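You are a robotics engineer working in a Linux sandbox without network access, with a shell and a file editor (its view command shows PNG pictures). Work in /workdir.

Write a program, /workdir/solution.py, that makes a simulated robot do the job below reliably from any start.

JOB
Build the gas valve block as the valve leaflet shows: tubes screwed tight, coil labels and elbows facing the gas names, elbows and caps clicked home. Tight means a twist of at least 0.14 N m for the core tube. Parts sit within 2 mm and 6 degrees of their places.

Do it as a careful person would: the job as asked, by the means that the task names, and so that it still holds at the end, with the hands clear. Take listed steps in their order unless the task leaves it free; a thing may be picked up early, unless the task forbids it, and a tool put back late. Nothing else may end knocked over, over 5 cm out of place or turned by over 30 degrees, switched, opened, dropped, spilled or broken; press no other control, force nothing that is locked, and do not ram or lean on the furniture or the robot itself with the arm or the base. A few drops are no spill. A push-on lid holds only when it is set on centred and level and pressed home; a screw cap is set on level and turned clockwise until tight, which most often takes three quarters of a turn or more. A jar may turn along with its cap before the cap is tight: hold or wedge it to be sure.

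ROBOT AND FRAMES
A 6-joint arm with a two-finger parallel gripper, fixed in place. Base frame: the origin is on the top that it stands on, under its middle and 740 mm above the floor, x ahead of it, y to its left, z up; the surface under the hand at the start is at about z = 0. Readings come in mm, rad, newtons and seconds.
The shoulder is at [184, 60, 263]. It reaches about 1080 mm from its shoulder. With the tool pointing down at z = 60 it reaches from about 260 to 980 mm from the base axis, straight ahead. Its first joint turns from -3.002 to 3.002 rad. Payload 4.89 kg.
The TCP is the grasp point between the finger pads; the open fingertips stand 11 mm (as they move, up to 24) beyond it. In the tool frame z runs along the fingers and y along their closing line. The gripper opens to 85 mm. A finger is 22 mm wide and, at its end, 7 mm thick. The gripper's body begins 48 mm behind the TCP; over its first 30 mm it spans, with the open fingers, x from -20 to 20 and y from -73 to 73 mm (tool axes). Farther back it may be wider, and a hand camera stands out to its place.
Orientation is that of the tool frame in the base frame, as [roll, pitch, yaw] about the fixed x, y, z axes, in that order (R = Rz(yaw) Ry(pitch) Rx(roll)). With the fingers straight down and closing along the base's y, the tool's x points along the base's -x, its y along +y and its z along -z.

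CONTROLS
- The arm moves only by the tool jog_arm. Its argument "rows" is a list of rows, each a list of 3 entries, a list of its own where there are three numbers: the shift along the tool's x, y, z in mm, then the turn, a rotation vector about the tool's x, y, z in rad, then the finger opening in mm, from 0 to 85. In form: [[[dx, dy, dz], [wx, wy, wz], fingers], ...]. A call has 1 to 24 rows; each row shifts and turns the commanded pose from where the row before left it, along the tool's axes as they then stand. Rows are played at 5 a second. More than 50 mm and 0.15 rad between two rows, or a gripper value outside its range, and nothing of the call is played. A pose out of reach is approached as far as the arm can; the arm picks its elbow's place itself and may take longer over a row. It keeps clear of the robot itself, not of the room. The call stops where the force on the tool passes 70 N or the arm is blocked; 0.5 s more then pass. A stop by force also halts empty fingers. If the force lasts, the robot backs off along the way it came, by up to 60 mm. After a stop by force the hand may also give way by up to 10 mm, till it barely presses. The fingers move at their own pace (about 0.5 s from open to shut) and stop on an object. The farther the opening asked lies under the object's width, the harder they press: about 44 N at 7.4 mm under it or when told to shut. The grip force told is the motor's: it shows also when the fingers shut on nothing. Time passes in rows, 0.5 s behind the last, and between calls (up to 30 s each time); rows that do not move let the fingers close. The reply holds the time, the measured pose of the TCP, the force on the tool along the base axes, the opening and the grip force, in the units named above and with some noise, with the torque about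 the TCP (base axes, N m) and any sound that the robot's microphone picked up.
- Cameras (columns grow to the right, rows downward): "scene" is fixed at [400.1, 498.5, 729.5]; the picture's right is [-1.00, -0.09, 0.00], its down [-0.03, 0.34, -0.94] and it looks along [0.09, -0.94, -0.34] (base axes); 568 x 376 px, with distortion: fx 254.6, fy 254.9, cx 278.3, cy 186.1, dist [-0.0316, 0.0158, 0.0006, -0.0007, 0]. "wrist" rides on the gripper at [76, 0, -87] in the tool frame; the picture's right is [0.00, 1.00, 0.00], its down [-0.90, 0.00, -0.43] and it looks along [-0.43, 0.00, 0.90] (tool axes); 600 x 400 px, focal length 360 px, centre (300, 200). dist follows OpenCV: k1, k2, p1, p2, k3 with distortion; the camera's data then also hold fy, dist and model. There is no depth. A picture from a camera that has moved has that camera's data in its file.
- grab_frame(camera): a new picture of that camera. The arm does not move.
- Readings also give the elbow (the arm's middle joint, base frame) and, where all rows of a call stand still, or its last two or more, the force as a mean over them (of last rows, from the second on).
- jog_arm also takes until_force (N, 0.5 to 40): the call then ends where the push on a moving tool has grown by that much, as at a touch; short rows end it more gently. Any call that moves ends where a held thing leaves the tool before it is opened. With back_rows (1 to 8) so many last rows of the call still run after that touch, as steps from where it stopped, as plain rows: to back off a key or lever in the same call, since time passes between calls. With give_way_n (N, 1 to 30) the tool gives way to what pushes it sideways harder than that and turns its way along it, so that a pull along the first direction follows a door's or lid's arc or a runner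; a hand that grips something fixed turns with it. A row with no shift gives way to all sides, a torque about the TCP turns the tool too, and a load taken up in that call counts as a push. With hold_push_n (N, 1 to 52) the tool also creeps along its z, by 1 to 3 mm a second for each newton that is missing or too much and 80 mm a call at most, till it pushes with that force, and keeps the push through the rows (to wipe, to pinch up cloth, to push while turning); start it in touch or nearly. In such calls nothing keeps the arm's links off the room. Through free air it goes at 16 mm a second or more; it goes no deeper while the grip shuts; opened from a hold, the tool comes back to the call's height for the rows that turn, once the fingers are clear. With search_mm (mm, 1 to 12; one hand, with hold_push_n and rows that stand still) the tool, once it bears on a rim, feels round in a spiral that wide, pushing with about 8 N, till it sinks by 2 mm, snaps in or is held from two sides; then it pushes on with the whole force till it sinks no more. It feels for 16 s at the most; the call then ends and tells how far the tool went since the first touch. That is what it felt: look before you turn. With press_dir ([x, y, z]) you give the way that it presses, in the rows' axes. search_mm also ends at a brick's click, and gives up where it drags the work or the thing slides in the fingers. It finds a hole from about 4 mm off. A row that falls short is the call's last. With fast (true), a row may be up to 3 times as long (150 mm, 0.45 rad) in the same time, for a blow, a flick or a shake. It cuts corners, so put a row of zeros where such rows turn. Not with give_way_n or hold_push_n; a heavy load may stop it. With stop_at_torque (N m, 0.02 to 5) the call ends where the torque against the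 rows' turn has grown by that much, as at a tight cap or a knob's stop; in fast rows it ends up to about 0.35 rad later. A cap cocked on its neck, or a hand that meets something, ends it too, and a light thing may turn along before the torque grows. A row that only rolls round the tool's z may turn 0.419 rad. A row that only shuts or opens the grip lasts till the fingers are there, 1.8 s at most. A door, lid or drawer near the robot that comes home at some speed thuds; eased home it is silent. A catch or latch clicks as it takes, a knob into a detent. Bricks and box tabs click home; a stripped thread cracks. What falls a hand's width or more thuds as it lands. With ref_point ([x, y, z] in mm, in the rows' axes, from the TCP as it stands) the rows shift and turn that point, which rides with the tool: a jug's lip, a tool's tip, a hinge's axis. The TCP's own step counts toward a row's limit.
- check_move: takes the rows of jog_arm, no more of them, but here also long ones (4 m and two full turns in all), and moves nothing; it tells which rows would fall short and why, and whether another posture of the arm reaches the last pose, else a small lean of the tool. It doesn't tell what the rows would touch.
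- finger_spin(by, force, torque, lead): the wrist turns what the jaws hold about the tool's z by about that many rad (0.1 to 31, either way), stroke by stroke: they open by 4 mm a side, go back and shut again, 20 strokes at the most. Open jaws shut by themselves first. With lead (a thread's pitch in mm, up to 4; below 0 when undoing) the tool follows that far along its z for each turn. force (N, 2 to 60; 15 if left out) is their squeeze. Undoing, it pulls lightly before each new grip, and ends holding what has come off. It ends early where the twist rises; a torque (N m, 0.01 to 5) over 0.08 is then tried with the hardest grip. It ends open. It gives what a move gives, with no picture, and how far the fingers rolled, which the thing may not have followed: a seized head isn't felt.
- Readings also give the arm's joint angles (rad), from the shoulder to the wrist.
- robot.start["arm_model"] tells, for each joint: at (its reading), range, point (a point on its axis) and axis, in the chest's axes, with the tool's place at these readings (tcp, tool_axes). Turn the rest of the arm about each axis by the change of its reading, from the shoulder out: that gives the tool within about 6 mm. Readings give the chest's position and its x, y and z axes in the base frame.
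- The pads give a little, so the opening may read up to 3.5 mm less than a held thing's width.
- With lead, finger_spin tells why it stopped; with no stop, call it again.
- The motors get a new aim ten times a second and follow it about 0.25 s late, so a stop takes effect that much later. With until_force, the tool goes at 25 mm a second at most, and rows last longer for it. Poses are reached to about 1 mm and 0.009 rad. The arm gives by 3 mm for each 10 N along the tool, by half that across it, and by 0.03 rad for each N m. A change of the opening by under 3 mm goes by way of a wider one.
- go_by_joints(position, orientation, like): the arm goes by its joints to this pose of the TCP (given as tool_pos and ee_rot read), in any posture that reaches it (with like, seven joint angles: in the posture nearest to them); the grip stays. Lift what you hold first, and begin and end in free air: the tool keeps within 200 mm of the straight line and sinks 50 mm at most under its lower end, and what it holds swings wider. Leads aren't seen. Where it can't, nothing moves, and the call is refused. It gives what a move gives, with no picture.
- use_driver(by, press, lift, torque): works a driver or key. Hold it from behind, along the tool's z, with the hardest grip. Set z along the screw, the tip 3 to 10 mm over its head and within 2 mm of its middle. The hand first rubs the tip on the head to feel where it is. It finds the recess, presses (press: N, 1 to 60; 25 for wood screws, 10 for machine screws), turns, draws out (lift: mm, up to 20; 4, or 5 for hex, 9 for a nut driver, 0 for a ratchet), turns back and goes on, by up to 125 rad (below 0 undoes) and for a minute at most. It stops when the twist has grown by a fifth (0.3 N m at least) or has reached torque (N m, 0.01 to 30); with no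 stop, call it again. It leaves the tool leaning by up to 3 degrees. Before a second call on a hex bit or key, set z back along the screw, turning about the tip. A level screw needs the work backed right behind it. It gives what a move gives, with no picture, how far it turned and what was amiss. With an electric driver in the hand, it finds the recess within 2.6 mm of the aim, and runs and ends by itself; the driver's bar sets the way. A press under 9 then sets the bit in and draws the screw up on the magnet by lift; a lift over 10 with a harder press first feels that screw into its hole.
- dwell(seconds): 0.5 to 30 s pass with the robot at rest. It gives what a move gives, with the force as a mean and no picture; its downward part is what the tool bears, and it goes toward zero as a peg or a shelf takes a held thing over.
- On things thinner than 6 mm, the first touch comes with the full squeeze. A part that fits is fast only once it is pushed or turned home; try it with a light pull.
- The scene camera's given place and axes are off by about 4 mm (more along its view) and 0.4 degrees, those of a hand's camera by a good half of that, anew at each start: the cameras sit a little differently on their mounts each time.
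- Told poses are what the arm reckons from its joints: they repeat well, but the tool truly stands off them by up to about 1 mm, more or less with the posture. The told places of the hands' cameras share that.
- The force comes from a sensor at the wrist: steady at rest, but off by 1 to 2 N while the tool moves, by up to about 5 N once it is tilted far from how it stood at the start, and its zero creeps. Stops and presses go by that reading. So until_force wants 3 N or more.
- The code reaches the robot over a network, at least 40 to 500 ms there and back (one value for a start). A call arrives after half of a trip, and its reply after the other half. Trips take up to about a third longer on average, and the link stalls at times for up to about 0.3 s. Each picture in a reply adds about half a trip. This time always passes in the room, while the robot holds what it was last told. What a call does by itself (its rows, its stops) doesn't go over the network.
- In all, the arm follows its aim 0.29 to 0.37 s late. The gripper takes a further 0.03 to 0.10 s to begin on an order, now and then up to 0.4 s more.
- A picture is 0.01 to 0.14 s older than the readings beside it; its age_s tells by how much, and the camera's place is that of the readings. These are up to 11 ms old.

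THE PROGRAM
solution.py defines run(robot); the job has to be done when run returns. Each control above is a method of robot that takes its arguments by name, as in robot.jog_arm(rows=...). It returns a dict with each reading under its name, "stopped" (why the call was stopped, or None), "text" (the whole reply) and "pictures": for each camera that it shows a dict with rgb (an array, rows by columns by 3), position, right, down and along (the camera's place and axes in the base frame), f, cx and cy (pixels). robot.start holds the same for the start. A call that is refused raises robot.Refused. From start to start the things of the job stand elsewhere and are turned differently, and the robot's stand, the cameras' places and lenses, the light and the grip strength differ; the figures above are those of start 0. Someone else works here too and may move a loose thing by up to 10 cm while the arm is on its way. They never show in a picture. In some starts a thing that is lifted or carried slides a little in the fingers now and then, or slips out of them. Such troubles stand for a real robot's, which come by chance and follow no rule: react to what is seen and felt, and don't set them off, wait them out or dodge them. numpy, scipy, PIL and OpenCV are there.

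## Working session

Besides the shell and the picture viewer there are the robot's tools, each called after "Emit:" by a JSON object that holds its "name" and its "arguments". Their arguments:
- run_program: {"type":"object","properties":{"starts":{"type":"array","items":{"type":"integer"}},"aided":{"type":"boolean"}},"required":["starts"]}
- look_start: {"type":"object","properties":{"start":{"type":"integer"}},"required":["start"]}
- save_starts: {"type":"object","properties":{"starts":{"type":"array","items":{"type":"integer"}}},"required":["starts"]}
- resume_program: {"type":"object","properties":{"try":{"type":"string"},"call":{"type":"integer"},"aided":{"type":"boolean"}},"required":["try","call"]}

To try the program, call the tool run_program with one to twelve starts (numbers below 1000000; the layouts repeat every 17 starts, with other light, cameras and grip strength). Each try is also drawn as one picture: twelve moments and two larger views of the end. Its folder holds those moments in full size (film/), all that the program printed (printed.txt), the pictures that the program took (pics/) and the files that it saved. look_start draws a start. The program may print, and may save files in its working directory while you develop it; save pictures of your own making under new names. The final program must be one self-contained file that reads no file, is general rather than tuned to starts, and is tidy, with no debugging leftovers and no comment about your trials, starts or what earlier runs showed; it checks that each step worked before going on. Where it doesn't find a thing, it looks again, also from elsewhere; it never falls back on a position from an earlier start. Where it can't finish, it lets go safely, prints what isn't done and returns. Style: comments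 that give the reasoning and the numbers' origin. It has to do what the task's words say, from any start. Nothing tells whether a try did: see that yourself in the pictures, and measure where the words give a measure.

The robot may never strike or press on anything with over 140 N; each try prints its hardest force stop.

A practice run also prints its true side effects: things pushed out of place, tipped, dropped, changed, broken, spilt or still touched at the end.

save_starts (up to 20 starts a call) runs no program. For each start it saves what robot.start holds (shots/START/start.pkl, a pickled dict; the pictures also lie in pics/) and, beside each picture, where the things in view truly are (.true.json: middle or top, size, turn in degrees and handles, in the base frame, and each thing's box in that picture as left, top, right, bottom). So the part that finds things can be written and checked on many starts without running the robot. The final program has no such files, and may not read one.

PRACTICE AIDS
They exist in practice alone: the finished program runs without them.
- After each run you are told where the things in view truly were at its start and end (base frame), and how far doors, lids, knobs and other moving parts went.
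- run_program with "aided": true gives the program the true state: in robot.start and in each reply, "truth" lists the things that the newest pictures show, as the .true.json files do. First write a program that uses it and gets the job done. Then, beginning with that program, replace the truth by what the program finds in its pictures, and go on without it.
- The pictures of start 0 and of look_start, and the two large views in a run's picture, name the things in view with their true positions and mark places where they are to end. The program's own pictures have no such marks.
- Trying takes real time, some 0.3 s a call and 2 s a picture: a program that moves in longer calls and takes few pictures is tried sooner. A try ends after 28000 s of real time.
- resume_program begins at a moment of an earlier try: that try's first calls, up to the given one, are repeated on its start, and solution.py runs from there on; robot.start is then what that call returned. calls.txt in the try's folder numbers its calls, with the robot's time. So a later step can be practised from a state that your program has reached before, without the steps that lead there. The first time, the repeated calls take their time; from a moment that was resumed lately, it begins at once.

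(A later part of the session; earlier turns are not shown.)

```bash
cd /workdir; cat src/s8_job.py
```

```text
# ---------------------------------------------------------------------------------------------
# The job
# ---------------------------------------------------------------------------------------------

# The leaflet's steps, each as (kind, station).
STAGES = [[(kind or ELBOWS[station], station) for station in STATIONS] for kind in (PLUNGER, TUBE, None, COIL, CAP)]
COVERED_BY = {PLUNGER: TUBE, TUBE: COIL}
CLICKS = (CAP, *ELBOWS.values())
# From 370 mm a picture spans 600 x 400 mm, so these points (block's frame) show each place about twice or more.
SURVEY = [(x, 110) for x in range(-450, 451, 180)] + [(x, -160) for x in range(450, -451, -180)]
WIDE = (5, 4, 3, 3, 2, 2, 1.5, 1.5)  # reaches (px) of a fit that may start some millimetres off
TWIST = .22  # N m: well over the 0.14 asked, for the wrist's reading is noisy
PITCH, THREAD = 1.5, 3.  # mm that a tube sinks in one turn, and till it is tight
TRIES = 20  # moves for one part; an awkward one takes three even when all goes well


class Job:
    def __init__(self, robot):
        self.robot, self.arm, self.world = robot, Arm(robot), None
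        self.wood, self.correction = None, np.zeros(6)
        self.done = {}

    # --- looking ---

    def frame(self, camera='wrist'):
        return self.robot.grab_frame(camera=camera)['pictures'][camera]

    def look(self):
        return Look(self.frame(), self.arm.tool, self.arm.width, self.wood, self.correction)

    def travel(self, goal, opening=None):
        if not self.arm.travel(self.world.bodies(), goal, opening):
            raise Mishap('there is no clear way')

    def view(self, point, distance, azimuths, slant):
        """Looks at a point of the block's frame from those of the azimuths to which the camera can get."""
        looks = []
        for azimuth in azimuths:
            options = views(self.world, apply(self.world.block.pose, point), distance, azimuth, slant, self.arm.aim)
            if any(self.arm.travel(self.world.bodies(), tool, 85.) for tool in itertools.islice(options, 5)):
                looks.append(self.look())
        return looks

    def find_block(self):
        """Spots the block from afar and measures it from five sides, which also calibrates the hand camera."""
        start = self.arm.aim
        # 360 mm is well over the leaflets. If the arm hides the block, it draws in and swings aside.
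        drawn_in = lifted(shift(*-.25 * start[:2, 3]) @ start, 450, 0)
        for lookout in (lifted(start, 360, 0), drawn_in, spin(2, 30) @ drawn_in, spin(2, -30) @ drawn_in):
            self.arm.move(line(self.arm.aim, lookout) + [lookout] * 2)
            for camera in ('scene', 'wrist'):
                clarity, block = spot_block([Picture(self.frame(camera))])
                if clarity < .1:
                    continue
                self.world = World(block)
                looks = self.view((0, 0, BLOCK_TOP), 240, (-90, 0, -45, -135, 180), 25)
                if len(looks) < 3:
                    continue
                block, correction, share = calibrate(spot_block(looks[:2])[1], looks, self.correction)
                if share > .75:
                    self.world, self.correction = World(block), correction
                    self.wood = np.median([look.wood for look in looks], 0)
                    return looks
        raise Mishap('the valve block was not found')

    def survey(self, distance=370, slant=0):
        return [look for x, y in SURVEY for look in self.view((x, y, 0), distance, [-90], slant)]

    def get_to_know(self):
        looks = self.find_block()
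        overview = self.survey()
        block, self.correction, _ = calibrate(self.world.block.pose, looks + overview, self.correction)
        self.world.move_block(block)
        self.world.map_bench(overview)
        for kind in STOCK:
            for part in self.world.lying(kind, overview, on_block=False):
                self.world.loose += [part] * self.world.is_new(part)
        self.hunt(overview)

    def blind_spots(self, looks):
        """More looks at the places that fewer than two of these show, such as under the robot's plate."""
        more, world = [], self.world
        foot = world.block.local(np.zeros(3))
        for x, y in itertools.product(range(-480, 481, 60), range(-300, 241, 60)):
            point = apply(world.block.pose, (x, y, 20))
            if (len(world.showing(point, looks + more)) < 2
                    and not any(body.holds(point[None])[0] for body in (STAND, world.leaflet, world.clutter))):
                more += self.view((x, y, 20), 300, [np.degrees(np.arctan2(y - foot[1], x - foot[0]))], 40)
        return more

    def hunt(self, looks, surveyed=True):
        """Searches the looks, and then looks farther and farther, till all the parts are accounted for."""
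        world = self.world
        for more in (list, *[self.survey] * (not surveyed), lambda: self.blind_spots(looks), lambda: self.survey(300, 25)):
            if not any(map(world.lacking, STOCK)):
                return
            fresh = more()
            world.recheck(fresh, world.loose)
            looks += fresh
            for find, kind in itertools.product((world.lying, world.fallen), STOCK):
                if world.lacking(kind):
                    world.blank_known(looks)
                    for part in find(kind, looks)[:world.lacking(kind) + 2]:
                        looks += self.confirm(part) if world.is_new(part) else []
        self.look_at_seats()
        # If no other turns up, a part that was doubted is real after all.
        doubted, world.doubted = world.doubted, []
        for part in doubted:
            world.loose += [Part(part.kind, part.pose)] * world.is_new(part)

    def confirm(self, part):
        """Looks at what seems to be a part from close by, and takes it as one if that bears it out."""
        world = self.world
        looks = self.view(world.block.local(part.middle), 220, (-90, 30, 150), 30)
        shown = world.showing(part.middle, looks)
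        if len(shown) > 1:
            part = world.best_twin(world.settle(part.kind, part.pose, shown), shown)
        if part.plausible and world.is_new(part):
            world.loose.append(part)
        return looks

    def front_view(self):
        return self.view((0, 0, 60), 240, (-115, -65), 40)

    def look_at_seats(self, margin=0.):
        """A missing part may have dropped into its place, where a search would overlook it. Returns the looks."""
        world = self.world
        looks = self.front_view() if any(map(world.lacking, STOCK)) else []
        for kind, station in itertools.chain(*STAGES):
            seat = seat_for(world, kind, station)
            part = Part(kind, seat.poses[0])
            taken = any(other.kind is kind and is_in(other, seat) for other in world.loose + world.fitted)
            if looks and world.lacking(kind) and not taken and self.sight_seated(part, looks, margin):
                world.loose.append(part)
        return looks

    def sight_block(self, looks, held=()):
        """Refits the block from close by, which takes out the arm's error in this posture."""
        world = self.world
        others = [*world.around(world.block.pose[:3, 3], world.block, 150), *held]
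        at = fit(BLOCK_MARKS, world.block.pose, looks, LEVEL, others, WIDE)
        if not any(matched(BLOCK_MARKS, at, look, others) > .5 for look in looks):
            raise Mishap('the block is not where it was')
        world.move_block(at)

    def follow_block(self):
        """Makes sure of the block, which may have been moved. Returns the looks."""
        world, before = self.world, self.world.block.pose
        looks = self.view((0, 0, BLOCK_TOP), 330, (-90, -45), 12)
        for moved in (False, True) if looks else ():
            if moved:
                world.move_block(fit(BLOCK_MARKS, spot_block(looks)[1], looks, reaches=(8, 6, *WIDE)))
            with suppress(Mishap):
                self.sight_block(looks)
                return looks
        world.move_block(before)
        return looks

    def sight_held(self, look, gripped, doubtful):
        """Refits the part in the fingers from its pose as gripped, and returns it in the base frame.

        One view tells a slide downward only poorly from a shift across the fingers. So a slide is believed only
        if it is plain to see, or if the shift would be more than the 2 mm that a pick leaves; and a swing between
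        the pads only once the part has failed to go in."""
        kind, tool = gripped.kind, self.arm.tool
        x, y, z = np.c_[tool[:3, :3].T, np.zeros((3, 3))]
        pads = shift(z=fingertip(self.arm.width) - 5)

        def refit(drops, swings, *motions):
            starts = (shift(z=-drop) @ tool @ pads @ spin(1, swing) @ inverse(pads) @ gripped.pose
                      for drop in drops for swing in swings)
            return max((rated(kind, fit(kind.shape, at, [look], np.array(motions), (), WIDE), [look]) for at in starts),
                       key=lambda part: part.score)

        seen, slid = refit([0], [0], x, y), refit(range(0, 25, 4), [0], FREE[2], y)
        shifted = abs((inverse(tool) @ seen.pose - gripped.pose)[0, 3]) > 2.2
        if slid.edges > .45 and slid.score > seen.score * (1 if shifted or doubtful else 1.5):
            seen = slid
        if doubtful:
            seen = clearly_best([seen, refit((-6, 0, 6), range(-24, 25, 12), x, y, z, np.roll(y, 3))])
        self.arm.held = Part(kind, inverse(tool) @ seen.pose) if seen.edges > .35 else gripped
        return Part(kind, tool @ self.arm.held.pose)

    def sight_seated(self, part, looks, margin=0.):
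        """Refits how a part stands in its hole, from two looks also its exact yaw; False if it is not seen there.

        The margin is an extra share of its edges that must show."""
        kind, others = part.kind, self.world.around(part.middle, part)
        if kind is PLUNGER:
            # Steel on the grey block can show as little as a fifth of its edges, too few to fit to;
            # an empty bore shows under a tenth of them.
            ways = [part.pose] + [part.pose @ kind.overturned] * (len(looks) > 1)
            seen = clearly_best([rated(kind, at, looks, others) for at in ways])
            there = seen.edges > .15 + margin
        else:
            motions = FREE[[2, 5] if len(looks) > 1 and not kind.is_round else [2]]
            starts = (part.pose @ spin(2, yaw) for yaw in range(0, 360, 360 if kind.is_round else 90))
            fits = [rated(kind, fit(part.shape, at, looks, motions, others, WIDE), looks, others) for at in starts]
            # One look cannot tell a rise from the play in the hole, so what 2 mm of play explain is taken as that.
            level = rated(kind, fit(part.shape, part.pose, looks, FREE[:2], others, WIDE), looks, others)
            if len(looks) == 1 and apart(level.pose, part.pose) < 2:
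                fits.insert(0, Part(kind, part.pose, level.score, level.edges, level.colour))
            seen = clearly_best(fits)
            there = seen.edges > .4 + margin and seen.colour > .3
        if there:
            part.pose = upright_or_not(kind, seen.pose, looks)
        return there

    # --- handling ---

    def approach(self, part, move):
        """Goes up to the part, sights it and returns the move's first pose, put right by what was seen."""
        arm, world = self.arm, self.world
        grip = inverse(part.pose) @ move.pick
        self.travel(move.pick @ shift(z=-HOVER), move.opening)
        look = self.look()
        if world.on_block(part):
            self.sight_block([look])
        if world.recheck([look], [part]):
            raise Mishap('the part is not where it was')
        tool = part.pose @ grip
        if np.linalg.norm(turn_between(tool, move.pick)) > .25 or joints_for(tool) is None:
            raise Mishap('the part lies otherwise than it seemed')
        arm.settle_at(tool @ shift(z=-HOVER))
        return tool

    def drag(self, part, move):
        """Draws a part along; 6 N is enough for the fingers to hold it against the smoother top under it."""
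        arm, step = self.arm, shift(*(move.place - move.pick)[:3, 3])
        tool = self.approach(part, move)
        arm.slide(shift(z=6) @ tool)
        arm.press(TOUCH)
        if apart(arm.tool, tool) > 3:
            raise Mishap('the fingers met something')
        arm.follow(line(arm.aim, step @ arm.aim, 2.), hold_push_n=TOUCH)
        arm.aim = arm.tool
        arm.back_off()
        part.pose = step @ part.pose
        if self.world.recheck([self.look()], [part]):
            raise Mishap('the part has not come along')

    def pick(self, part, move):
        """Grips the part and returns the tool's pose there."""
        arm, tool = self.arm, self.approach(part, move)
        if arm.slide(tool) > 2.5:
            raise Mishap('the fingers met something')
        arm.fingers(0.)
        # The pads give by up to 3.5 mm; a part pinched askew reads wider.
        if not -3.5 < arm.width - move.width < 4:
            arm.fingers(move.opening)
            raise Mishap('the part is not between the fingers')
        # The pads centre and square the part; the rest of the arm's error stays in the grip.
        error = np.r_[apply(inverse(arm.tool), tool[:3, 3]), turn_between(arm.tool, tool)] * [1, 0, 1, 0, 1, 0]
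        arm.held = Part(part.kind, nudged(pose(), error) @ move.held)
        arm.held_width, arm.clicked = arm.width, part.clicked
        self.world.loose.remove(part)
        return tool

    def insert(self, at, entry):
        """Takes the held part to a pose in the block, given in the block's frame."""
        arm, world, gripped = self.arm, self.world, self.arm.held

        def goal(up):
            return shift(z=up) @ world.block.pose @ at @ inverse(arm.held.pose)

        def height():
            return (arm.tool - goal(0))[2, 3]

        self.travel(goal(entry + 15))
        for attempt in range(3):
            look = self.look()
            self.sight_block([look], [self.sight_held(look, gripped, attempt > 0)])
            arm.slide(goal(entry + 5), 4.)
            if height() < entry + 7:
                arm.settle_at(goal(entry + 5))
                arm.slide(goal(0), 2.5)
                # A touch well above the hole's rim is something else, and is not to be rubbed on.
                if 2.5 < height() < entry + 3:
                    arm.feel()
                if height() < max(3, entry / 4):
                    return
            arm.move(line(arm.aim, shift(z=entry + 15 - height()) @ arm.aim, 10.))
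            arm.settle_at(goal(entry + 15))
        raise Mishap('the part does not go in')

    def set_down(self, way):
        """Sets the held part down along these poses."""
        self.travel(way[0])
        for tool in way[1:]:
            self.arm.slide(tool, 4.)

    def let_go(self):
        """Opens, backs off and returns the part as it should now stand."""
        arm = self.arm
        part = Part(arm.held.kind, arm.tool @ arm.held.pose)
        part.clicked, arm.held = arm.clicked, None
        self.world.loose.append(part)
        arm.fingers(arm.width + LET_GO)
        arm.back_off()
        return part

    def carry(self, part, move, target, home):
        """Takes a part to the target, which is its seat if home, and checks that it stands there."""
        arm, world = self.arm, self.world
        at = move.place @ move.held
        in_block = inverse(world.block.pose) @ at
        tool = self.pick(part, move)
        way = [step @ tool for step in move.way_out]
        try:
            turning = is_in(part, target) and swivel(world, part, tool, at, move.width)
            if turning:
                arm.move(turning)
                arm.slide(shift(z=(at - arm.aim @ arm.held.pose)[2, 3]) @ arm.aim, 2.5)
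            else:
                arm.move([stage for a, b in zip([arm.aim, *way], way) for stage in line(a, b, 10.)])
                if target.entry:
                    self.insert(in_block, target.entry)
                else:
                    self.set_down([shift(z=up) @ at @ inverse(arm.held.pose) for up in (25, 0)])
            if home and part.kind in CLICKS and not arm.clicked:
                arm.press(24)
        except Mishap:
            if arm.held:
                self.set_down(way[::-1] + [tool])
                self.let_go()
            raise
        part = self.let_go()
        if target.entry:
            part.pose = world.block.pose @ in_block
            there = self.sight_seated(part, [self.look()])
        else:
            part.pose = shift(z=-apply(part.pose, part.kind.skin)[:, 2].min()) @ part.pose
            there = not world.recheck([self.look()], [part])
        if not there:
            raise Mishap('the part does not stand where it was put')

    def over(self, part, height, opening):
        """Goes over a part in the block with the fingers straight down; returns the pose that has the
        fingertips at a height in the part's frame."""
        cost, (tool,) = upright_hand(self.world, part, [part.pose[:3, 3] + height * UP], opening)
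        if cost == np.inf:
            raise Mishap('the part cannot be reached from above')
        grip = inverse(self.world.block.pose) @ tool
        self.travel(shift(z=HOVER) @ tool, opening)
        self.sight_block([self.look()])
        self.arm.settle_at(shift(z=HOVER) @ self.world.block.pose @ grip)
        return self.world.block.pose @ grip

    def screw_tight(self, tube, seat):
        """Turns the tube by its nut; that takes about 23 rad of the fingers' roll."""
        arm = self.arm
        to_go = np.clip(THREAD + (tube.pose - seat.poses[0])[2, 3], 0, THREAD)
        tube.pose = seat.poses[0] @ shift(z=to_go - THREAD)
        grip = self.over(tube, 10.5, 38)
        if arm.slide(grip) > 2.5:
            raise Mishap('the fingers met something')
        stops = (arm.call(self.robot.finger_spin, by=12, lead=PITCH, torque=TWIST, force=20) for _ in range(4))
        twisted = 'twist' in next(filter(None, stops), '')
        sunk = (grip - arm.tool)[2, 3]
        if twisted and sunk < to_go - 2:
            # A twist that comes too soon means that the tube is cocked, so it is eased for another try.
            arm.call(self.robot.finger_spin, by=-4, lead=-PITCH, force=40)
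            twisted = False
        arm.fingers(38.)
        arm.back_off()
        if not twisted:
            raise Mishap('the tube does not get tight')
        tube.pose = tube.pose @ shift(z=-to_go)

    def click_home(self, part, seat):
        """Presses on the part's top with the shut fingertips, twice as hard as a click takes."""
        arm = self.arm
        part.pose = shift(z=(seat.poses[0] - part.pose)[2, 3]) @ part.pose
        top = self.over(part, part.hull.high[2], 0)
        arm.slide(shift(z=6) @ top)
        arm.press(30)
        missed = abs((arm.tool - top)[2, 3]) > 3
        arm.back_off()
        if missed:
            raise Mishap('the part could not be pressed home')
        part.clicked = True

    # --- the steps ---

    def fill(self, kind, station):
        """Fits a part of this kind at the station, trying other ways as things go wrong."""
        world, tried, stuck = self.world, [], 0
        for _ in range(TRIES):
            seat = seat_for(world, kind, station)
            part = next((part for part in world.loose if part.kind is kind and sits_right(part, seat)), None)
            try:
                if part is None:
                    plan = fresh_plan(plans(world, kind, seat, self.arm.aim), tried)
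                    stuck = 0 if plan else stuck + 1
                    if not plan:
                        raise Mishap('no such part is in reach')
                    part, move, target = plan
                    tried.append(move.pick)
                    if target:
                        self.carry(part, move, target, target is seat)
                    else:
                        self.drag(part, move)
                    continue
                if kind is TUBE:
                    self.screw_tight(part, seat)
                elif kind in CLICKS and not part.clicked:
                    self.click_home(part, seat)
                world.loose.remove(part)
                world.fitted.append(part)
                self.done[kind, station] = part
                return
            except Mishap as mishap:
                print(f'{kind.name}, {station} station: {mishap}')
                if stuck > 2:
                    break
                if part in world.loose:
                    world.miss(part)
                self.recover()
        raise Mishap(f'the {kind.name} of the {station} station could not be fitted')

    def come_free(self):
        """Sets down what the hand may still hold, and draws it back."""
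        arm = self.arm
        if arm.held:
            arm.slide(shift(z=-arm.aim[2, 3]) @ arm.aim, 4.)
            self.let_go()
        elif self.world and clearance(self.world.bodies(), arm.aim, arm.width) < FAR:
            arm.back_off()

    def recover(self):
        """Looks anew at the block and at the place where something went wrong."""
        x, y, _ = self.world.block.local(self.arm.aim[:3, 3])
        with suppress(Mishap):
            self.come_free()
            looks = self.view((x, y, max(self.world.floors(self.arm.aim[:3, 3])) + 10), 300, (-90, -10, -170), 25)
            from_above = self.follow_block()
            self.world.recheck(looks, self.world.loose)
            self.hunt(looks + from_above + self.look_at_seats(margin=.15), surveyed=False)

    def inspect(self):
        """Looks at the fitted parts from the front. Those that are amiss count as loose again."""
        world, looks = self.world, self.front_view()
        try:
            self.sight_block(looks)
        except Mishap:
            self.follow_block()
            return
        for (kind, station), part in list(self.done.items()):
            seat = seat_for(world, kind, station)
            if (COVERED_BY.get(kind), station) not in self.done and not (
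                    self.sight_seated(part, looks) and sits_right(part, seat)
                    and (kind is not TUBE or (part.pose - seat.poses[0])[2, 3] < -THREAD / 2)):
                print(f'{kind.name}, {station} station: it does not sit right')
                del self.done[kind, station]
                world.fitted.remove(part)
                world.loose.append(part)

    def build(self):
        self.get_to_know()
        steps = []
        for stage in STAGES:
            steps += stage
            for _ in range(4):
                for step in steps:
                    if step not in self.done:
                        self.fill(*step)
                self.inspect()
                if len(self.done) == len(steps):
                    break
            else:
                raise Mishap('a part cannot be made to sit right')


def run(robot):
    job = Job(robot)
    try:
        job.build()
    except Mishap as mishap:
        print(f'Stopped: {mishap}.')
        with suppress(Mishap):
            job.come_free()
    left = [f'{kind.name} ({station})' for stage in STAGES for kind, station in stage if (kind, station) not in job.done]
    print('Not done: ' + ', '.join(left) if left else 'The valve block is built.')
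```

```bash
cd /workdir; cat src/s6_plan.py
```

```text
# ---------------------------------------------------------------------------------------------
# Keeping clear, and planning ways, views and grips
# ---------------------------------------------------------------------------------------------

FAR = 20.  # mm: gaps are not told apart beyond this


def segment_distance(points, a, b):
    along = np.clip((points - a) @ (b - a) / ((b - a) @ (b - a)), 0, 1)
    return np.linalg.norm(points - a - along[:, None] * (b - a), axis=1)


def own_gap(links, arm, radii, hand):
    """How far the robot stays from itself, beyond the distances at which check_move safely lets a move pass."""
    plate, mast, column = STAND.shape
    wrist, upper_arm, forearm = arm[24:48], links[0][:2], links[2][:2]
    return min((mast.distance(arm) - radii).min() - 3, plate.distance(wrist).min() - 76,
               column.distance(wrist).min() - 72, column.distance(hand).min() - 36,
               segment_distance(wrist, *upper_arm).min() - 128, segment_distance(hand, *upper_arm).min() - 95,
               segment_distance(hand, *forearm).min() - 62)


def gaps(bodies, tool, opening, held=None, strict=True):
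    """How far arm, hand and held part stay from the end of the reach, the bench, the robot's foot and each body.

    None if the arm cannot take the pose, or, if strict, only without a margin."""
    q = joints_for(tool)
    if q is None or strict and not within(q, PLAN_RANGES):
        return None
    links = arm_at(q)[1]
    arm = np.vstack([a + np.outer(np.arange(8) / 7, b - a) for a, b, _ in links])
    radii = np.repeat([radius for _, _, radius in links], 8)
    hand, margins = hand_balls(int(np.ceil(opening)))
    hand = apply(tool, hand)
    if own_gap(links, arm, radii, hand[::5]) < (0 if strict else -12):
        return None
    load = apply(tool @ held.pose, surface_of(held.shape)) if held else np.zeros((0, 3))
    points, radii = np.vstack([hand, load, arm]), np.r_[margins, np.zeros(len(load)), radii]
    bottoms = points[:, 2] - radii
    low = bottoms < 105 + FAR
    low_points, low_radii = points[low], radii[low]
    found = [min(FAR, (UPPER_ARM + FOREARM) * (1 - np.cos(q[2] / 2))), min(FAR, bottoms.min()),
             STAND.gap(points[:-len(arm)], radii[:-len(arm)], FAR)]
    for body in bodies:
        if body.hull.high[2] > 105:
            found.append(body.gap(points, radii, FAR))
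        else:
            near = low.any() and body.hull.distance(body.local(tool[:3, 3])) < 300
            found.append(body.gap(low_points, low_radii, FAR) if near else FAR)
    return np.array(found)


def clearance(bodies, tool, opening, held=None, strict=True):
    found = gaps(bodies, tool, opening, held, strict)
    return -np.inf if found is None else found.min()


def crowding(bodies, stages):
    """A cost that grows as the stages (tool, opening, held) come close to anything; infinite under 1 mm."""
    least = FAR
    for stage in stages:
        found = gaps(bodies, *stage)
        if found is None or found.min() < 1:
            return np.inf
        least = np.minimum(least, found)
    return (4 / least - 4 / FAR).sum()


def line(start, goal, step=45., turn=.14):
    """Poses along the straight way, close enough together for the rows of jog_arm."""
    whole = turn_between(start, goal)
    count = int(np.ceil(max(1, apart(start, goal) / step, np.linalg.norm(whole) / turn)))
    return [pose(start[:3, :3] @ Rotation.from_rotvec(whole * share).as_matrix(),
                 start[:3, 3] + (goal - start)[:3, 3] * share) for share in np.arange(1, count + 1) / count]


def joint_path(stops):
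    """Poses that join the stops by even turns of the joints, three to a row; None if one is out of reach."""
    joints = [joints_for(stop) for stop in stops]
    if any(q is None for q in joints):
        return None
    path = []
    for a, b in zip(joints, joints[1:]):
        probe = [arm_at(a + (b - a) * k / 8)[0] for k in range(9)]
        rows = 8 * max(max(apart(u, v) / 46, np.linalg.norm(turn_between(u, v)) / .138) for u, v in zip(probe, probe[1:]))
        count = 3 * int(np.ceil(rows))
        path += [arm_at(a + (b - a) * (k + 1) / count)[0] for k in range(count)]
    return path


def lifted(tool, height, righted):
    """The pose raised to a height and with a share of its lean taken out; nearer in or farther out if need be."""
    ahead, outward = tool[:3, 2], unit((tool[:3, 3] - SHOULDER) * [1, 1, 0])
    righting = Rotation.from_rotvec(righted * np.radians(tilt(-ahead)) * unit(cross(UP, ahead)))
    raised = pose(righting.as_matrix() @ tool[:3, :3], (*tool[:2, 3], max(height, tool[2, 3])))
    options = (shift(*-pull * outward) @ raised for pull in (0, 60, 120, 200, 300, -60, -120))
    return next((option for option in options if clearance([], option, 40) > 15), tool)


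def detour(start, goal, free, seed):
    """Stops that join two poses by free turns of the joints, found by growing random trees from both."""
    ends, random = [joints_for(start), joints_for(goal)], np.random.default_rng(seed)
    trees = [[[end]] for end in ends]

    def advance(a, b):
        """The last free posture on the way from a to b, in steps of about 20 mm at the hand."""
        steps = np.linspace(a, b, 2 + int(np.abs(b - a) @ [40, 40, 25, 15, 12, 8]))[1:]
        return [a, *itertools.takewhile(lambda q: free(arm_at(q)[0]), steps)][-1]

    def grow(tree, toward):
        branch = min(tree, key=lambda branch: np.linalg.norm(branch[-1] - toward))
        tree.append(branch + [advance(branch[-1], toward)])
        return tree[-1][-1]

    for k in range(500 * all(end is not None for end in ends)):
        near, far = trees[k % 2], trees[1 - k % 2]
        toward = near[random.integers(len(near))][-1] + random.normal(0, [.15, .2, .25, .4, .4, .6])
        reached = grow(near, toward.clip(*PLAN_RANGES))
        if np.allclose(grow(far, reached), reached):
            rest, stops = trees[0][-1][1:] + trees[1][-1][::-1], [ends[0]]
            while rest:
                skipped = next((i for i in range(len(rest) - 1, 0, -1) if np.allclose(advance(stops[-1], rest[i]), rest[i])), 0)
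                stops, rest = stops + [rest[skipped]], rest[skipped + 1:]
            return [arm_at(q)[0] for q in stops]
    return None


def routes(bodies, start, goal, opening, held=None):
    """Clear ways between two poses, the lowest first: a part that slips out then falls least."""
    ends = [(end, clearance(bodies, end, opening, held, False)) for end in (start, goal)]

    def free(tool):
        """The arm lags and cuts corners, so it gets 15 mm of room, less only close to a tight end."""
        room = min(15, *(max(gap - 1.5, -3) + .06 * apart(tool, end) for end, gap in ends))
        return clearance(bodies, tool, opening, held, min(apart(tool, start), apart(tool, goal)) > 80) >= room

    # With a leaning hand the camera may meet the forearm as the wrist rolls; with an upright one it does not.
    for style in [None, *itertools.product((110, 150, 210, 330, 450), (0, 1))]:
        path = joint_path([start, *(lifted(end, *style) for end in (start, goal) if style), goal])
        if path is not None and all(map(free, path[2::3] + path[::3] + path[1::3])):
            yield path[2::3] or [goal]
    for stops in itertools.takewhile(bool, (detour(start, goal, free, seed) for seed in range(3))):
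        yield joint_path(stops)[2::3]


def views(world, target, distance, azimuth, slant, start):
    """Tool poses that show a point about as asked (azimuth in the block's frame), the best first."""
    frame, now, options = pose(world.block.pose[:3, :3], target), joints_for(start), []
    for turn, lean, roll in itertools.product((0, 25, -25, 55, -55, 90, -90, 135, -135, 180),
                                              {slant, 0, 12, 25, 40, 55}, (0, 45, -45, 90, -90, 180)):
        tool = frame @ view_pose((0, 0, 0), distance, azimuth + turn, lean, roll)
        q = joints_for(tool)
        if q is not None:
            # Looking straight down, it matters only that the picture's long side lies along the bench.
            askew = abs(turn) / 30 + abs(roll) / 90 if slant else abs(np.sin(np.radians(turn + roll))) / 2
            options.append((askew + abs(lean - slant) / 12 + (0 if now is None else .3 * np.abs(q - now).max()), tool))
    for _, tool in sorted(options, key=lambda option: option[0]):
        if world.in_sight(target, (tool @ CAMERA)[:3, 3]) and clearance(world.bodies(), tool, 85) >= FAR:
            yield tool


def faces(left, right, low, high):
    """Points at which both pads can bear, in the plane between them."""
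    return np.array([(x, 0, z) for x in np.arange(left, right + .1, 2) for z in np.arange(low, high + .1, 1.)])


def by_the_ends(low, high, outer, inner=0):
    """The frame, width and bearing points of a pinch along a part's z, on faces between two radii."""
    points = faces(-16, 16, -16, 16)
    radii = np.linalg.norm(points, axis=1)
    return shift(z=(low + high) / 2) @ spin(0, 90), high - low, points[(radii >= inner) & (radii < outer)]


def holds_on(kind):
    """Where a part can be pinched: a frame whose y is the closing line, the width, the bearing points and a cost."""
    if kind is PLUNGER:
        return [(pose(), 11.9, faces(0, 0, 2, 38), 0), (*by_the_ends(0, 40, 4.7), 2)]
    if kind is TUBE:
        return [(pose(), 17, faces(0, 0, 19, 50), 0), (pose(), 28.1, faces(0, 0, 7, 18), 0), (*by_the_ends(0, 60, 4.1), 3)]
    if kind is CAP:
        return [(pose(), 22.2, faces(0, 0, 0, 11), 0), (*by_the_ends(0, 12.5, 9.7, 5), 1)]
    if kind is COIL:
        return [(spin(2, 90), 32, faces(-16, 16, 2, 32), 0), (shift(y=1.5), 39, faces(-10, 10, 6, 28), 1),
                (*by_the_ends(0, 34, 19, 10), 1)]
    hose = faces(-6, 6, -6, 6)
    return [(spin(2, 90), 16, faces(-7, 7, -9, 7), 0), (shift(y=-8.25), 32.5, hose[np.linalg.norm(hose, axis=1) < 7.3], 1),
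            (*by_the_ends(-23, 8, 4.1), 2)]


@lru_cache(None)
def grips_on(kind, skew):
    """All grips on a part with the pads so many degrees askew, as arrays: the tool's pose in the part's frame,
    the width, a cost, a number shared by grips that differ only by a shift, and the fingertips' corners."""
    rows = []
    for group, ((frame, width, bearing, extra), angle) in enumerate(itertools.product(holds_on(kind), range(0, 360, 15))):
        # The turns of a round part about its axis are tried later, and they include the mirrored side grips.
        axial = kind.is_round and abs(frame[2, 1]) > .5
        if axial and angle:
            continue
        axes = frame @ spin(1, angle)
        bearing, skin = bearing @ spin(1, angle)[:3, :3], apply(inverse(axes), surface_of(kind.shape, 2.))
        wider, middle = skin[np.abs(skin[:, 1]) > width / 2 + .4], skin.mean(0)
        for x in np.arange(-40, 41, 2.):
            inside, blocking = bearing[np.abs(bearing[:, 0] - x) < 10], wider[np.abs(wider[:, 0] - x) < PAD_HALF + 2]
            for depth in np.arange(inside[:, 2].min() + 3, inside[:, 2].max() + 6, 1.5) if len(inside) else ():
                pinched = inside[(inside[:, 2] < depth - .5) & (inside[:, 2] > depth - 34)]
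                # Only friction keeps the part from turning between the pads, so the spread of the points counts.
                spread = np.sqrt(pinched.var(0).sum()) if len(pinched) else 0
                if spread < 2 or (blocking[:, 2] < depth + 2).any():
                    continue
                centre, overlap = pinched.mean(0), depth - pinched[:, 2].min()
                cost = extra + 10 / spread + (5 / overlap) ** 2 + .15 * abs(centre[0] - x) + .03 * np.linalg.norm(centre - middle)
                for flip in (0, 1) if axial or not kind.is_round else (0,):
                    tool = axes @ shift(x, 0, depth) @ spin(0, skew) @ shift(z=-fingertip(width)) @ spin(2, 180 * flip)
                    rows.append((tool, width, cost, 2 * group + flip))
    tools, widths, costs, groups = map(np.array, zip(*rows))
    corners = np.stack([np.c_[np.full(len(rows), x), side * (widths / 2 + out), fingertip(widths), np.ones(len(rows))]
                        for x in (-PAD_HALF, PAD_HALF) for side in (-1, 1) for out in (0, 12)], 1)
    return tools, widths, costs, groups, corners @ tools.transpose(0, 2, 1)


# Where a part is to go: the poses that would do, the level under the fingers, and how far above its place it
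# first meets what it goes into.
Target = namedtuple('Target', 'poses floor entry')
# A way to take a part there: the tool at the pick, the part's pose in the tool's frame and its width, the opening
# before, the shifts of the way out, and the tool at the target.
Move = namedtuple('Move', 'cost pick held width opening way_out place')
HOVER = 60.  # mm back from a pick, where the part is in the middle of the picture
LET_GO = 8.  # mm that the fingers open to release


def turned_copies(kind, at):
    return [at @ spin(2, angle) for angle in range(0, 360, 15)] if kind.is_round else [at]


def ways_out(tool):
    """Straight up; or, from under the robot's plate, a little up, out sideways and then up."""
    yield [shift(z=30), shift(z=55)]
    for far in (20, 45, 70):
        aside = shift(*-far * unit(tool[:3, 2] * [1, 1, 0]))
        yield [shift(z=14), shift(z=14) @ aside, shift(z=55) @ aside]


def pick_option(world, part, tool, width):
    """The cost of this pick, the opening for it and the way out with the part."""
    others, held = world.bodies(part), Part(part.kind, inverse(tool) @ part.pose)
    cost, opening = min((extra + crowding(others, [(tool, width)] + [(tool @ shift(z=-back), width + spare)
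                                                                     for back in (0, 14, 30, 45, HOVER)]), width + spare)
                        for spare, extra in ((16, 0), (8, 1.5)))
    if cost < np.inf and clearance([part], tool, opening) > 1:
        for way in ways_out(tool):
            stages = [step @ tool for step in way]
            if (clearance(others, stages[0], width) > 1
                    and all(clearance([], stage, width, held) > 3 for a, b in zip(stages, stages[1:]) for stage in line(a, b, 12))
                    and all(clearance(others, stage, width, held) > 2 for stage in stages[1:])):
                return cost, opening, way
    return np.inf, None, None


def place_cost(bodies, tool, width, entry):
    return crowding(bodies, [(tool, width + LET_GO), *((shift(z=up) @ tool, width) for up in (0, entry / 2, entry + 15)),
                             *((tool @ shift(z=-back), width + LET_GO) for back in (20, 40, HOVER))])


def plan_moves(world, part, target, start, skew=0, twist=0):
    """Ways to take a part to the target in one grip, the best first; twist turns the grips about the vertical."""
    tools, widths, costs, groups, corners = grips_on(part.kind, skew)
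    twisted = shift(*part.middle) @ spin(2, twist) @ shift(*-part.middle) @ part.pose
    sides = [turned_copies(part.kind, twisted), target.poses]
    floors = [max(min(world.floors(part.middle)), apply(part.pose, part.kind.skin)[:, 2].min()), target.floor]
    # The lean and the room under the fingertips, for every turn of every grip, give a quick lower bound of its cost.
    ups = [np.array(poses)[:, 2] for poses in sides]
    leans = [np.degrees(np.arccos(np.clip(-up[:, :3] @ tools[:, :3, 2].T, -1, 1))) for up in ups]
    rooms = [np.where(lean < 70, (corners @ up.T).min(1).T - floor, 0) for up, lean, floor in zip(ups, leans, floors)]
    v, k = np.nonzero((rooms[0] > 1.3) & (rooms[1] > 1.3).any(0))
    tips = (corners[k] @ np.array(sides[0])[v].transpose(0, 2, 1))[..., :3]
    for body in world.around(part.middle, part, 35):
        rooms[0][v, k] = np.minimum(rooms[0][v, k], body.distance(tips).min(1))
    leans = [(lean / 32) ** 2 for lean in leans]
    bounds = [np.where(room > 1.3, lean + 4 / room.clip(1, FAR) - 4 / FAR, np.inf) for lean, room in zip(leans, rooms)]
    least = costs + bounds[0].min(0) + bounds[1].min(0)
    # Of grips that differ only by a shift, the best and two that reach less deep are enough.
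    chosen, depths = [], {}
    for k in np.argsort(least)[:np.isfinite(least).sum()]:
        depth, before = tools[k, :3, 3] @ tools[k, :3, 2], depths.setdefault(groups[k], [])
        if len(before) < 3 and all(depth < other - 1.4 for other in before):
            before.append(depth)
            chosen.append(k)
    moves, now, others = [], joints_for(start), world.bodies(part)

    def best(side, k, near, rate_tool):
        """The cheapest turn of a grip at the pick or at the target, with a small cost for turning the wrist."""
        options = [(v, joints_for(sides[side][v] @ tools[k])) for v in np.nonzero(np.isfinite(bounds[side][:, k]))[0]]
        options = [(0 if near is None else .2 * abs(q[5] - near[5]), v) for v, q in options if q is not None]
        found = (np.inf, None)
        for turning, v in sorted(options):
            if bounds[side][v, k] + turning < found[0] - .2:
                cost, *details = rate_tool(sides[side][v] @ tools[k])
                found = min(found, (cost + leans[side][v, k] + turning, v, *details), key=lambda option: option[0])
        return found

    for k in chosen:
        if len(moves) > 2 and least[k] > moves[0].cost - .5:
            break
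        pick_cost, v, *details = best(0, k, now, lambda tool: pick_option(world, part, tool, widths[k]))
        if pick_cost < np.inf:
            tool = sides[0][v] @ tools[k]
            cost, v = best(1, k, joints_for(tool), lambda at: (place_cost(others, at, widths[k], target.entry),))
            if cost < np.inf:
                moves.append(Move(costs[k] + pick_cost + cost, tool, inverse(tool) @ twisted, widths[k], *details,
                                  sides[1][v] @ tools[k]))
                moves.sort(key=lambda move: move.cost)
    return moves


# For each kind: how far back from the block's middle it goes, its height there, the level under the
# fingers, and the height at which it first meets what it goes into.
SEATS = {PLUNGER: (BORE_Y, 27, BLOCK_TOP, 43), TUBE: (BORE_Y, 40, BLOCK_TOP, 67), COIL: (BORE_Y, 55, 61, 97),
         CAP: (BORE_Y, 89.5, 89, 97), **{kind: (PORT_Y, 53, BLOCK_TOP, 66) for kind in ELBOWS.values()}}
PERCH = 3.  # mm above its seat at which an elbow is let go if it is not to click yet


def seat_for(world, kind, station):
    y, z, floor, meets = SEATS[kind]
    return Target(turned_copies(kind, world.block.pose @ shift(STATIONS[station], y, z)), floor, meets - z)


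def is_in(part, target):
    """Whether the part is in the target's hole or on its pin, however deep and however turned."""
    x, y, z = (inverse(target.poses[0]) @ part.pose)[:3, 3]
    return np.hypot(x, y) < 3 and z < target.entry - 3 and tilt(part.pose[:3, 2]) < 8


def sits_right(part, seat):
    """Whether the part needs no more than to be screwed or clicked home; 4 degrees leave 2 for the error of sight."""
    return (is_in(part, seat) and (part.pose - seat.poses[0])[2, 3] < 4
            and (part.kind.is_round or np.linalg.norm(turn_between(part.pose, seat.poses[0])) < np.radians(4)))


def swivel(world, part, tool, goal, width):
    """The tool's way that eases a part and turns it in its hole to the goal's yaw; None if that is not clear."""
    eased, grip = part.pose @ shift(z=0 if part.kind is COIL else 2), inverse(part.pose) @ tool
    yaw = np.degrees(turn_between(part.pose, goal)[2])
    path = [eased @ spin(2, angle) @ grip for angle in np.linspace(0, yaw, 2 + int(abs(yaw) / 6))]
    return path if all(clearance(world.bodies(part), stage, width) > 2 for stage in path) else None


def direct_moves(world, part, seat, start):
    """The moves that take a part to its seat. One that is in it already is better turned than taken out."""
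    moves = plan_moves(world, part, seat, start)
    if is_in(part, seat):
        moves = [move if swivel(world, part, move.pick, seat.poses[0], move.width) else move._replace(cost=move.cost + 5)
                 for move in moves]
    return sorted(moves, key=lambda move: move.cost)


def by_the_port(world, part, seat, start):
    """An elbow that cannot go straight home is stood in its port, turned as need be, and gripped anew."""
    turns, found = [seat.poses[0] @ shift(z=PERCH) @ spin(2, yaw) for yaw in range(0, 360, 15)], []
    turns = [at for at in turns if not any(Part(part.kind, at).overlaps(other) for other in world.fitted)]
    lying = part.pose
    while turns and len(found) < 4:
        moves = plan_moves(world, part, Target(turns, seat.floor, seat.entry - PERCH), start)
        if not moves:
            break
        part.pose = moves[0].place @ moves[0].held
        turns = [at for at in turns if not np.allclose(at, part.pose, atol=.01)]
        found += [(moves[0].cost + then.cost, moves[0], Target([part.pose], seat.floor, seat.entry - PERCH))
                  for then in direct_moves(world, part, seat, moves[0].place)[:1]]
        part.pose = lying
    return [(move, target) for _, move, target in sorted(found, key=lambda entry: entry[0])]


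def free_spot(world):
    """A place in front of the block with room around it, 100 mm or more from the bench's edge and about 560 mm
    from the robot's axis, where the hand can lean most ways. The camera mast must not bar the arm there."""
    points = apply(world.block.pose, [(x, y, 0) for x in range(-400, 401, 20) for y in range(-260, -119, 20)])
    room = np.min([body.distance(points + 3 * UP) for body in world.bodies()], 0)
    points = points[np.argsort(.15 * np.abs(np.hypot(*points.T[:2]) - 560) - np.minimum(room, 130))]
    return next((point for point in points if all(handy(world, None, shift(*point + (x, y, 0)))
                                                  for x in (-35, 35) for y in (-35, 35))), points[0])


def handy(world, part, at):
    """Whether there is room for the lean, 60 percent of the part's, with which it would be picked from this pose."""
    x, y, _ = at[:3, 2]
    tool = shift(*at[:2, 3], 35) @ spin(2, np.degrees(np.arctan2(y, x))) @ spin(1, 180 + .6 * min(90, tilt(at[:3, 2])))
    return clearance(world.bodies(part), tool, 40) > 8


def on_the_bench(world, part, start):
    """Moves that set a part down in the open, as near to upright as one grip can turn it. Nothing has
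    to fit there, so in the last resort the pads may meet the part askew."""
    spot, targets = free_spot(world), []
    # A cap is so low that a pad's corner sticks out under it after a quarter turn, so it may be let go 9 mm up.
    for rest, up in itertools.product(sorted(part.kind.rests, key=lambda rest: -rest[2, 2]), (0, 9) if part.kind is CAP else (0,)):
        poses = [shift(*spot + up * UP) @ spin(2, yaw) @ rest for yaw in range(0, 360, 30)]
        poses = [at @ spin(2, turn) for at in poses if handy(world, part, at)
                 for turn in range(0, 360, 45 if part.kind.is_round else 360)]
        if poses and tilt(rest[:3, 2]) < tilt(part.pose[:3, 2]) + 30:
            targets.append(Target(poses, 0., 0.))
            yield from ((move, targets[-1]) for move in plan_moves(world, part, targets[-1], start)[:2])
    askew = [(move.cost + abs(skew + twist) / 10, move, target) for target in targets
             for skew, twist in ((-10, 0), (10, 0), (-20, 0), (20, 0), (0, -20), (0, 20))
             for move in plan_moves(world, part, target, start, skew, twist)[:1]]
    yield from ((move, target) for _, move, target in sorted(askew, key=lambda entry: entry[0]))


def upright_hand(world, part, tips, opening):
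    """The cost and the poses of the best hand that comes straight down and has its fingertips at these points in turn."""
    options, others = [], world.bodies(part)
    for yaw in range(0, 360, 15):
        hand = pose(world.block.pose[:3, :3]) @ spin(2, yaw) @ shift(z=fingertip(opening)) @ spin(0, 180)
        tools = [shift(*tip) @ hand for tip in tips]
        cost = crowding(others, [(shift(z=up) @ tool, opening) for up in (0, HOVER) for tool in tools])
        options.append((cost + .2 * abs(joints_for(tools[0])[5]) if cost < np.inf else cost, tools))
    return min(options, key=lambda option: option[0])


def drags(world, part):
    """Moves that draw a part out of a tight spot with the shut fingertips on its top, the best first."""
    skin, others, ends = apply(part.pose, surface_of(part.shape)) + 1.5 * UP, world.bodies(part), []

    def room(step):
        return min(body.distance(skin + step).min() for body in others)

    for way in ((world.block.pose @ spin(2, heading))[:3, 0] for heading in range(0, 360, 15)):
        for step in itertools.takewhile(lambda step: room(step) > min(room(0), 1) - .5, np.outer(range(5, 46, 5), way)):
            # The part may slide off the block's base plate, but must not fall off its top.
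            if world.on_block(part) and not world.on_block(Part(part.kind, shift(*step + 4 * way) @ part.pose)):
                break
            if np.linalg.norm(step) > 12:
                ends.append((upright_hand(world, part, [part.middle + step], 40)[0] + .02 * np.linalg.norm(step), step))
    top = np.r_[part.middle[:2], skin[:, 2].max() - 1.5]
    for cost, step in sorted(ends, key=lambda end: end[0])[:8]:
        contacts = top + np.array([(0, 0, 0), (7, 0, 0), (-7, 0, 0), (0, 7, 0), (0, -7, 0)]) @ world.block.pose[:3, :3].T
        extra, tools = min((upright_hand(world, part, contact + np.outer(np.arange(5) / 4, step), 0) for contact in contacts),
                           key=lambda option: option[0])
        if cost + extra < np.inf:
            yield Move(cost + extra, tools[0], None, 0., 0., [], tools[-1])


def plans(world, kind, seat, start):
    """What could be done next to fill a seat, as (part, move, target), the best first; a drag has no target."""
    parts = sorted((part for part in world.loose if part.kind is kind), key=lambda part: apart(part.pose, seat.poses[0]))
    # One that has fallen on the block would be in the way of the others.
    parts = [part for part in parts if is_in(part, seat)] or [part for part in parts if world.on_block(part)] or parts
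    options = []
    for part in parts:
        options += [(part, move, seat) for move in direct_moves(world, part, seat, start)[:3]]
        if options and options[-1][1].cost < 4:
            break
    yield from sorted(options, key=lambda option: option[1].cost)
    for part in parts:
        if kind in ELBOWS.values():
            yield from ((part, *option) for option in by_the_port(world, part, seat, start))
        yield from ((part, *option) for option in on_the_bench(world, part, start))
    # Then a neighbour that may be in the fingers' way is set aside.
    for other in world.loose:
        if other.kind is not kind and any(np.linalg.norm(other.middle - part.middle) < 70 for part in parts):
            yield from ((other, *option) for option in on_the_bench(world, other, start))
    yield from ((part, move, None) for part in parts if not is_in(part, seat) for move in drags(world, part))
    # In the last resort the fingers may brush the leaflet's edge, which gives way by a centimetre without harm.
    brushed = copy(world)
    for give, part in itertools.product((8, 12, 16), parts):
        brushed.leaflet = Body((Tent(give - 211, 211 - give),), world.leaflet.pose @ shift(y=give))
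        yield from ((part, *option) for option in on_the_bench(brushed, part, start))


def fresh_plan(options, tried):
    """The first of the plans whose pick has not been tried twice already, else the first of all, if any."""
    first = None
    for option in options:
        first, pick = first or option, option[1].pick
        # Picks are alike if their axes agree within 8 degrees, whichever finger is on which side.
        if sum(apart(pick, other) < 10 and np.abs((pick * other)[:3, :3].sum(0)).min() > .99 for other in tried) < 2:
            return option
    return first
```

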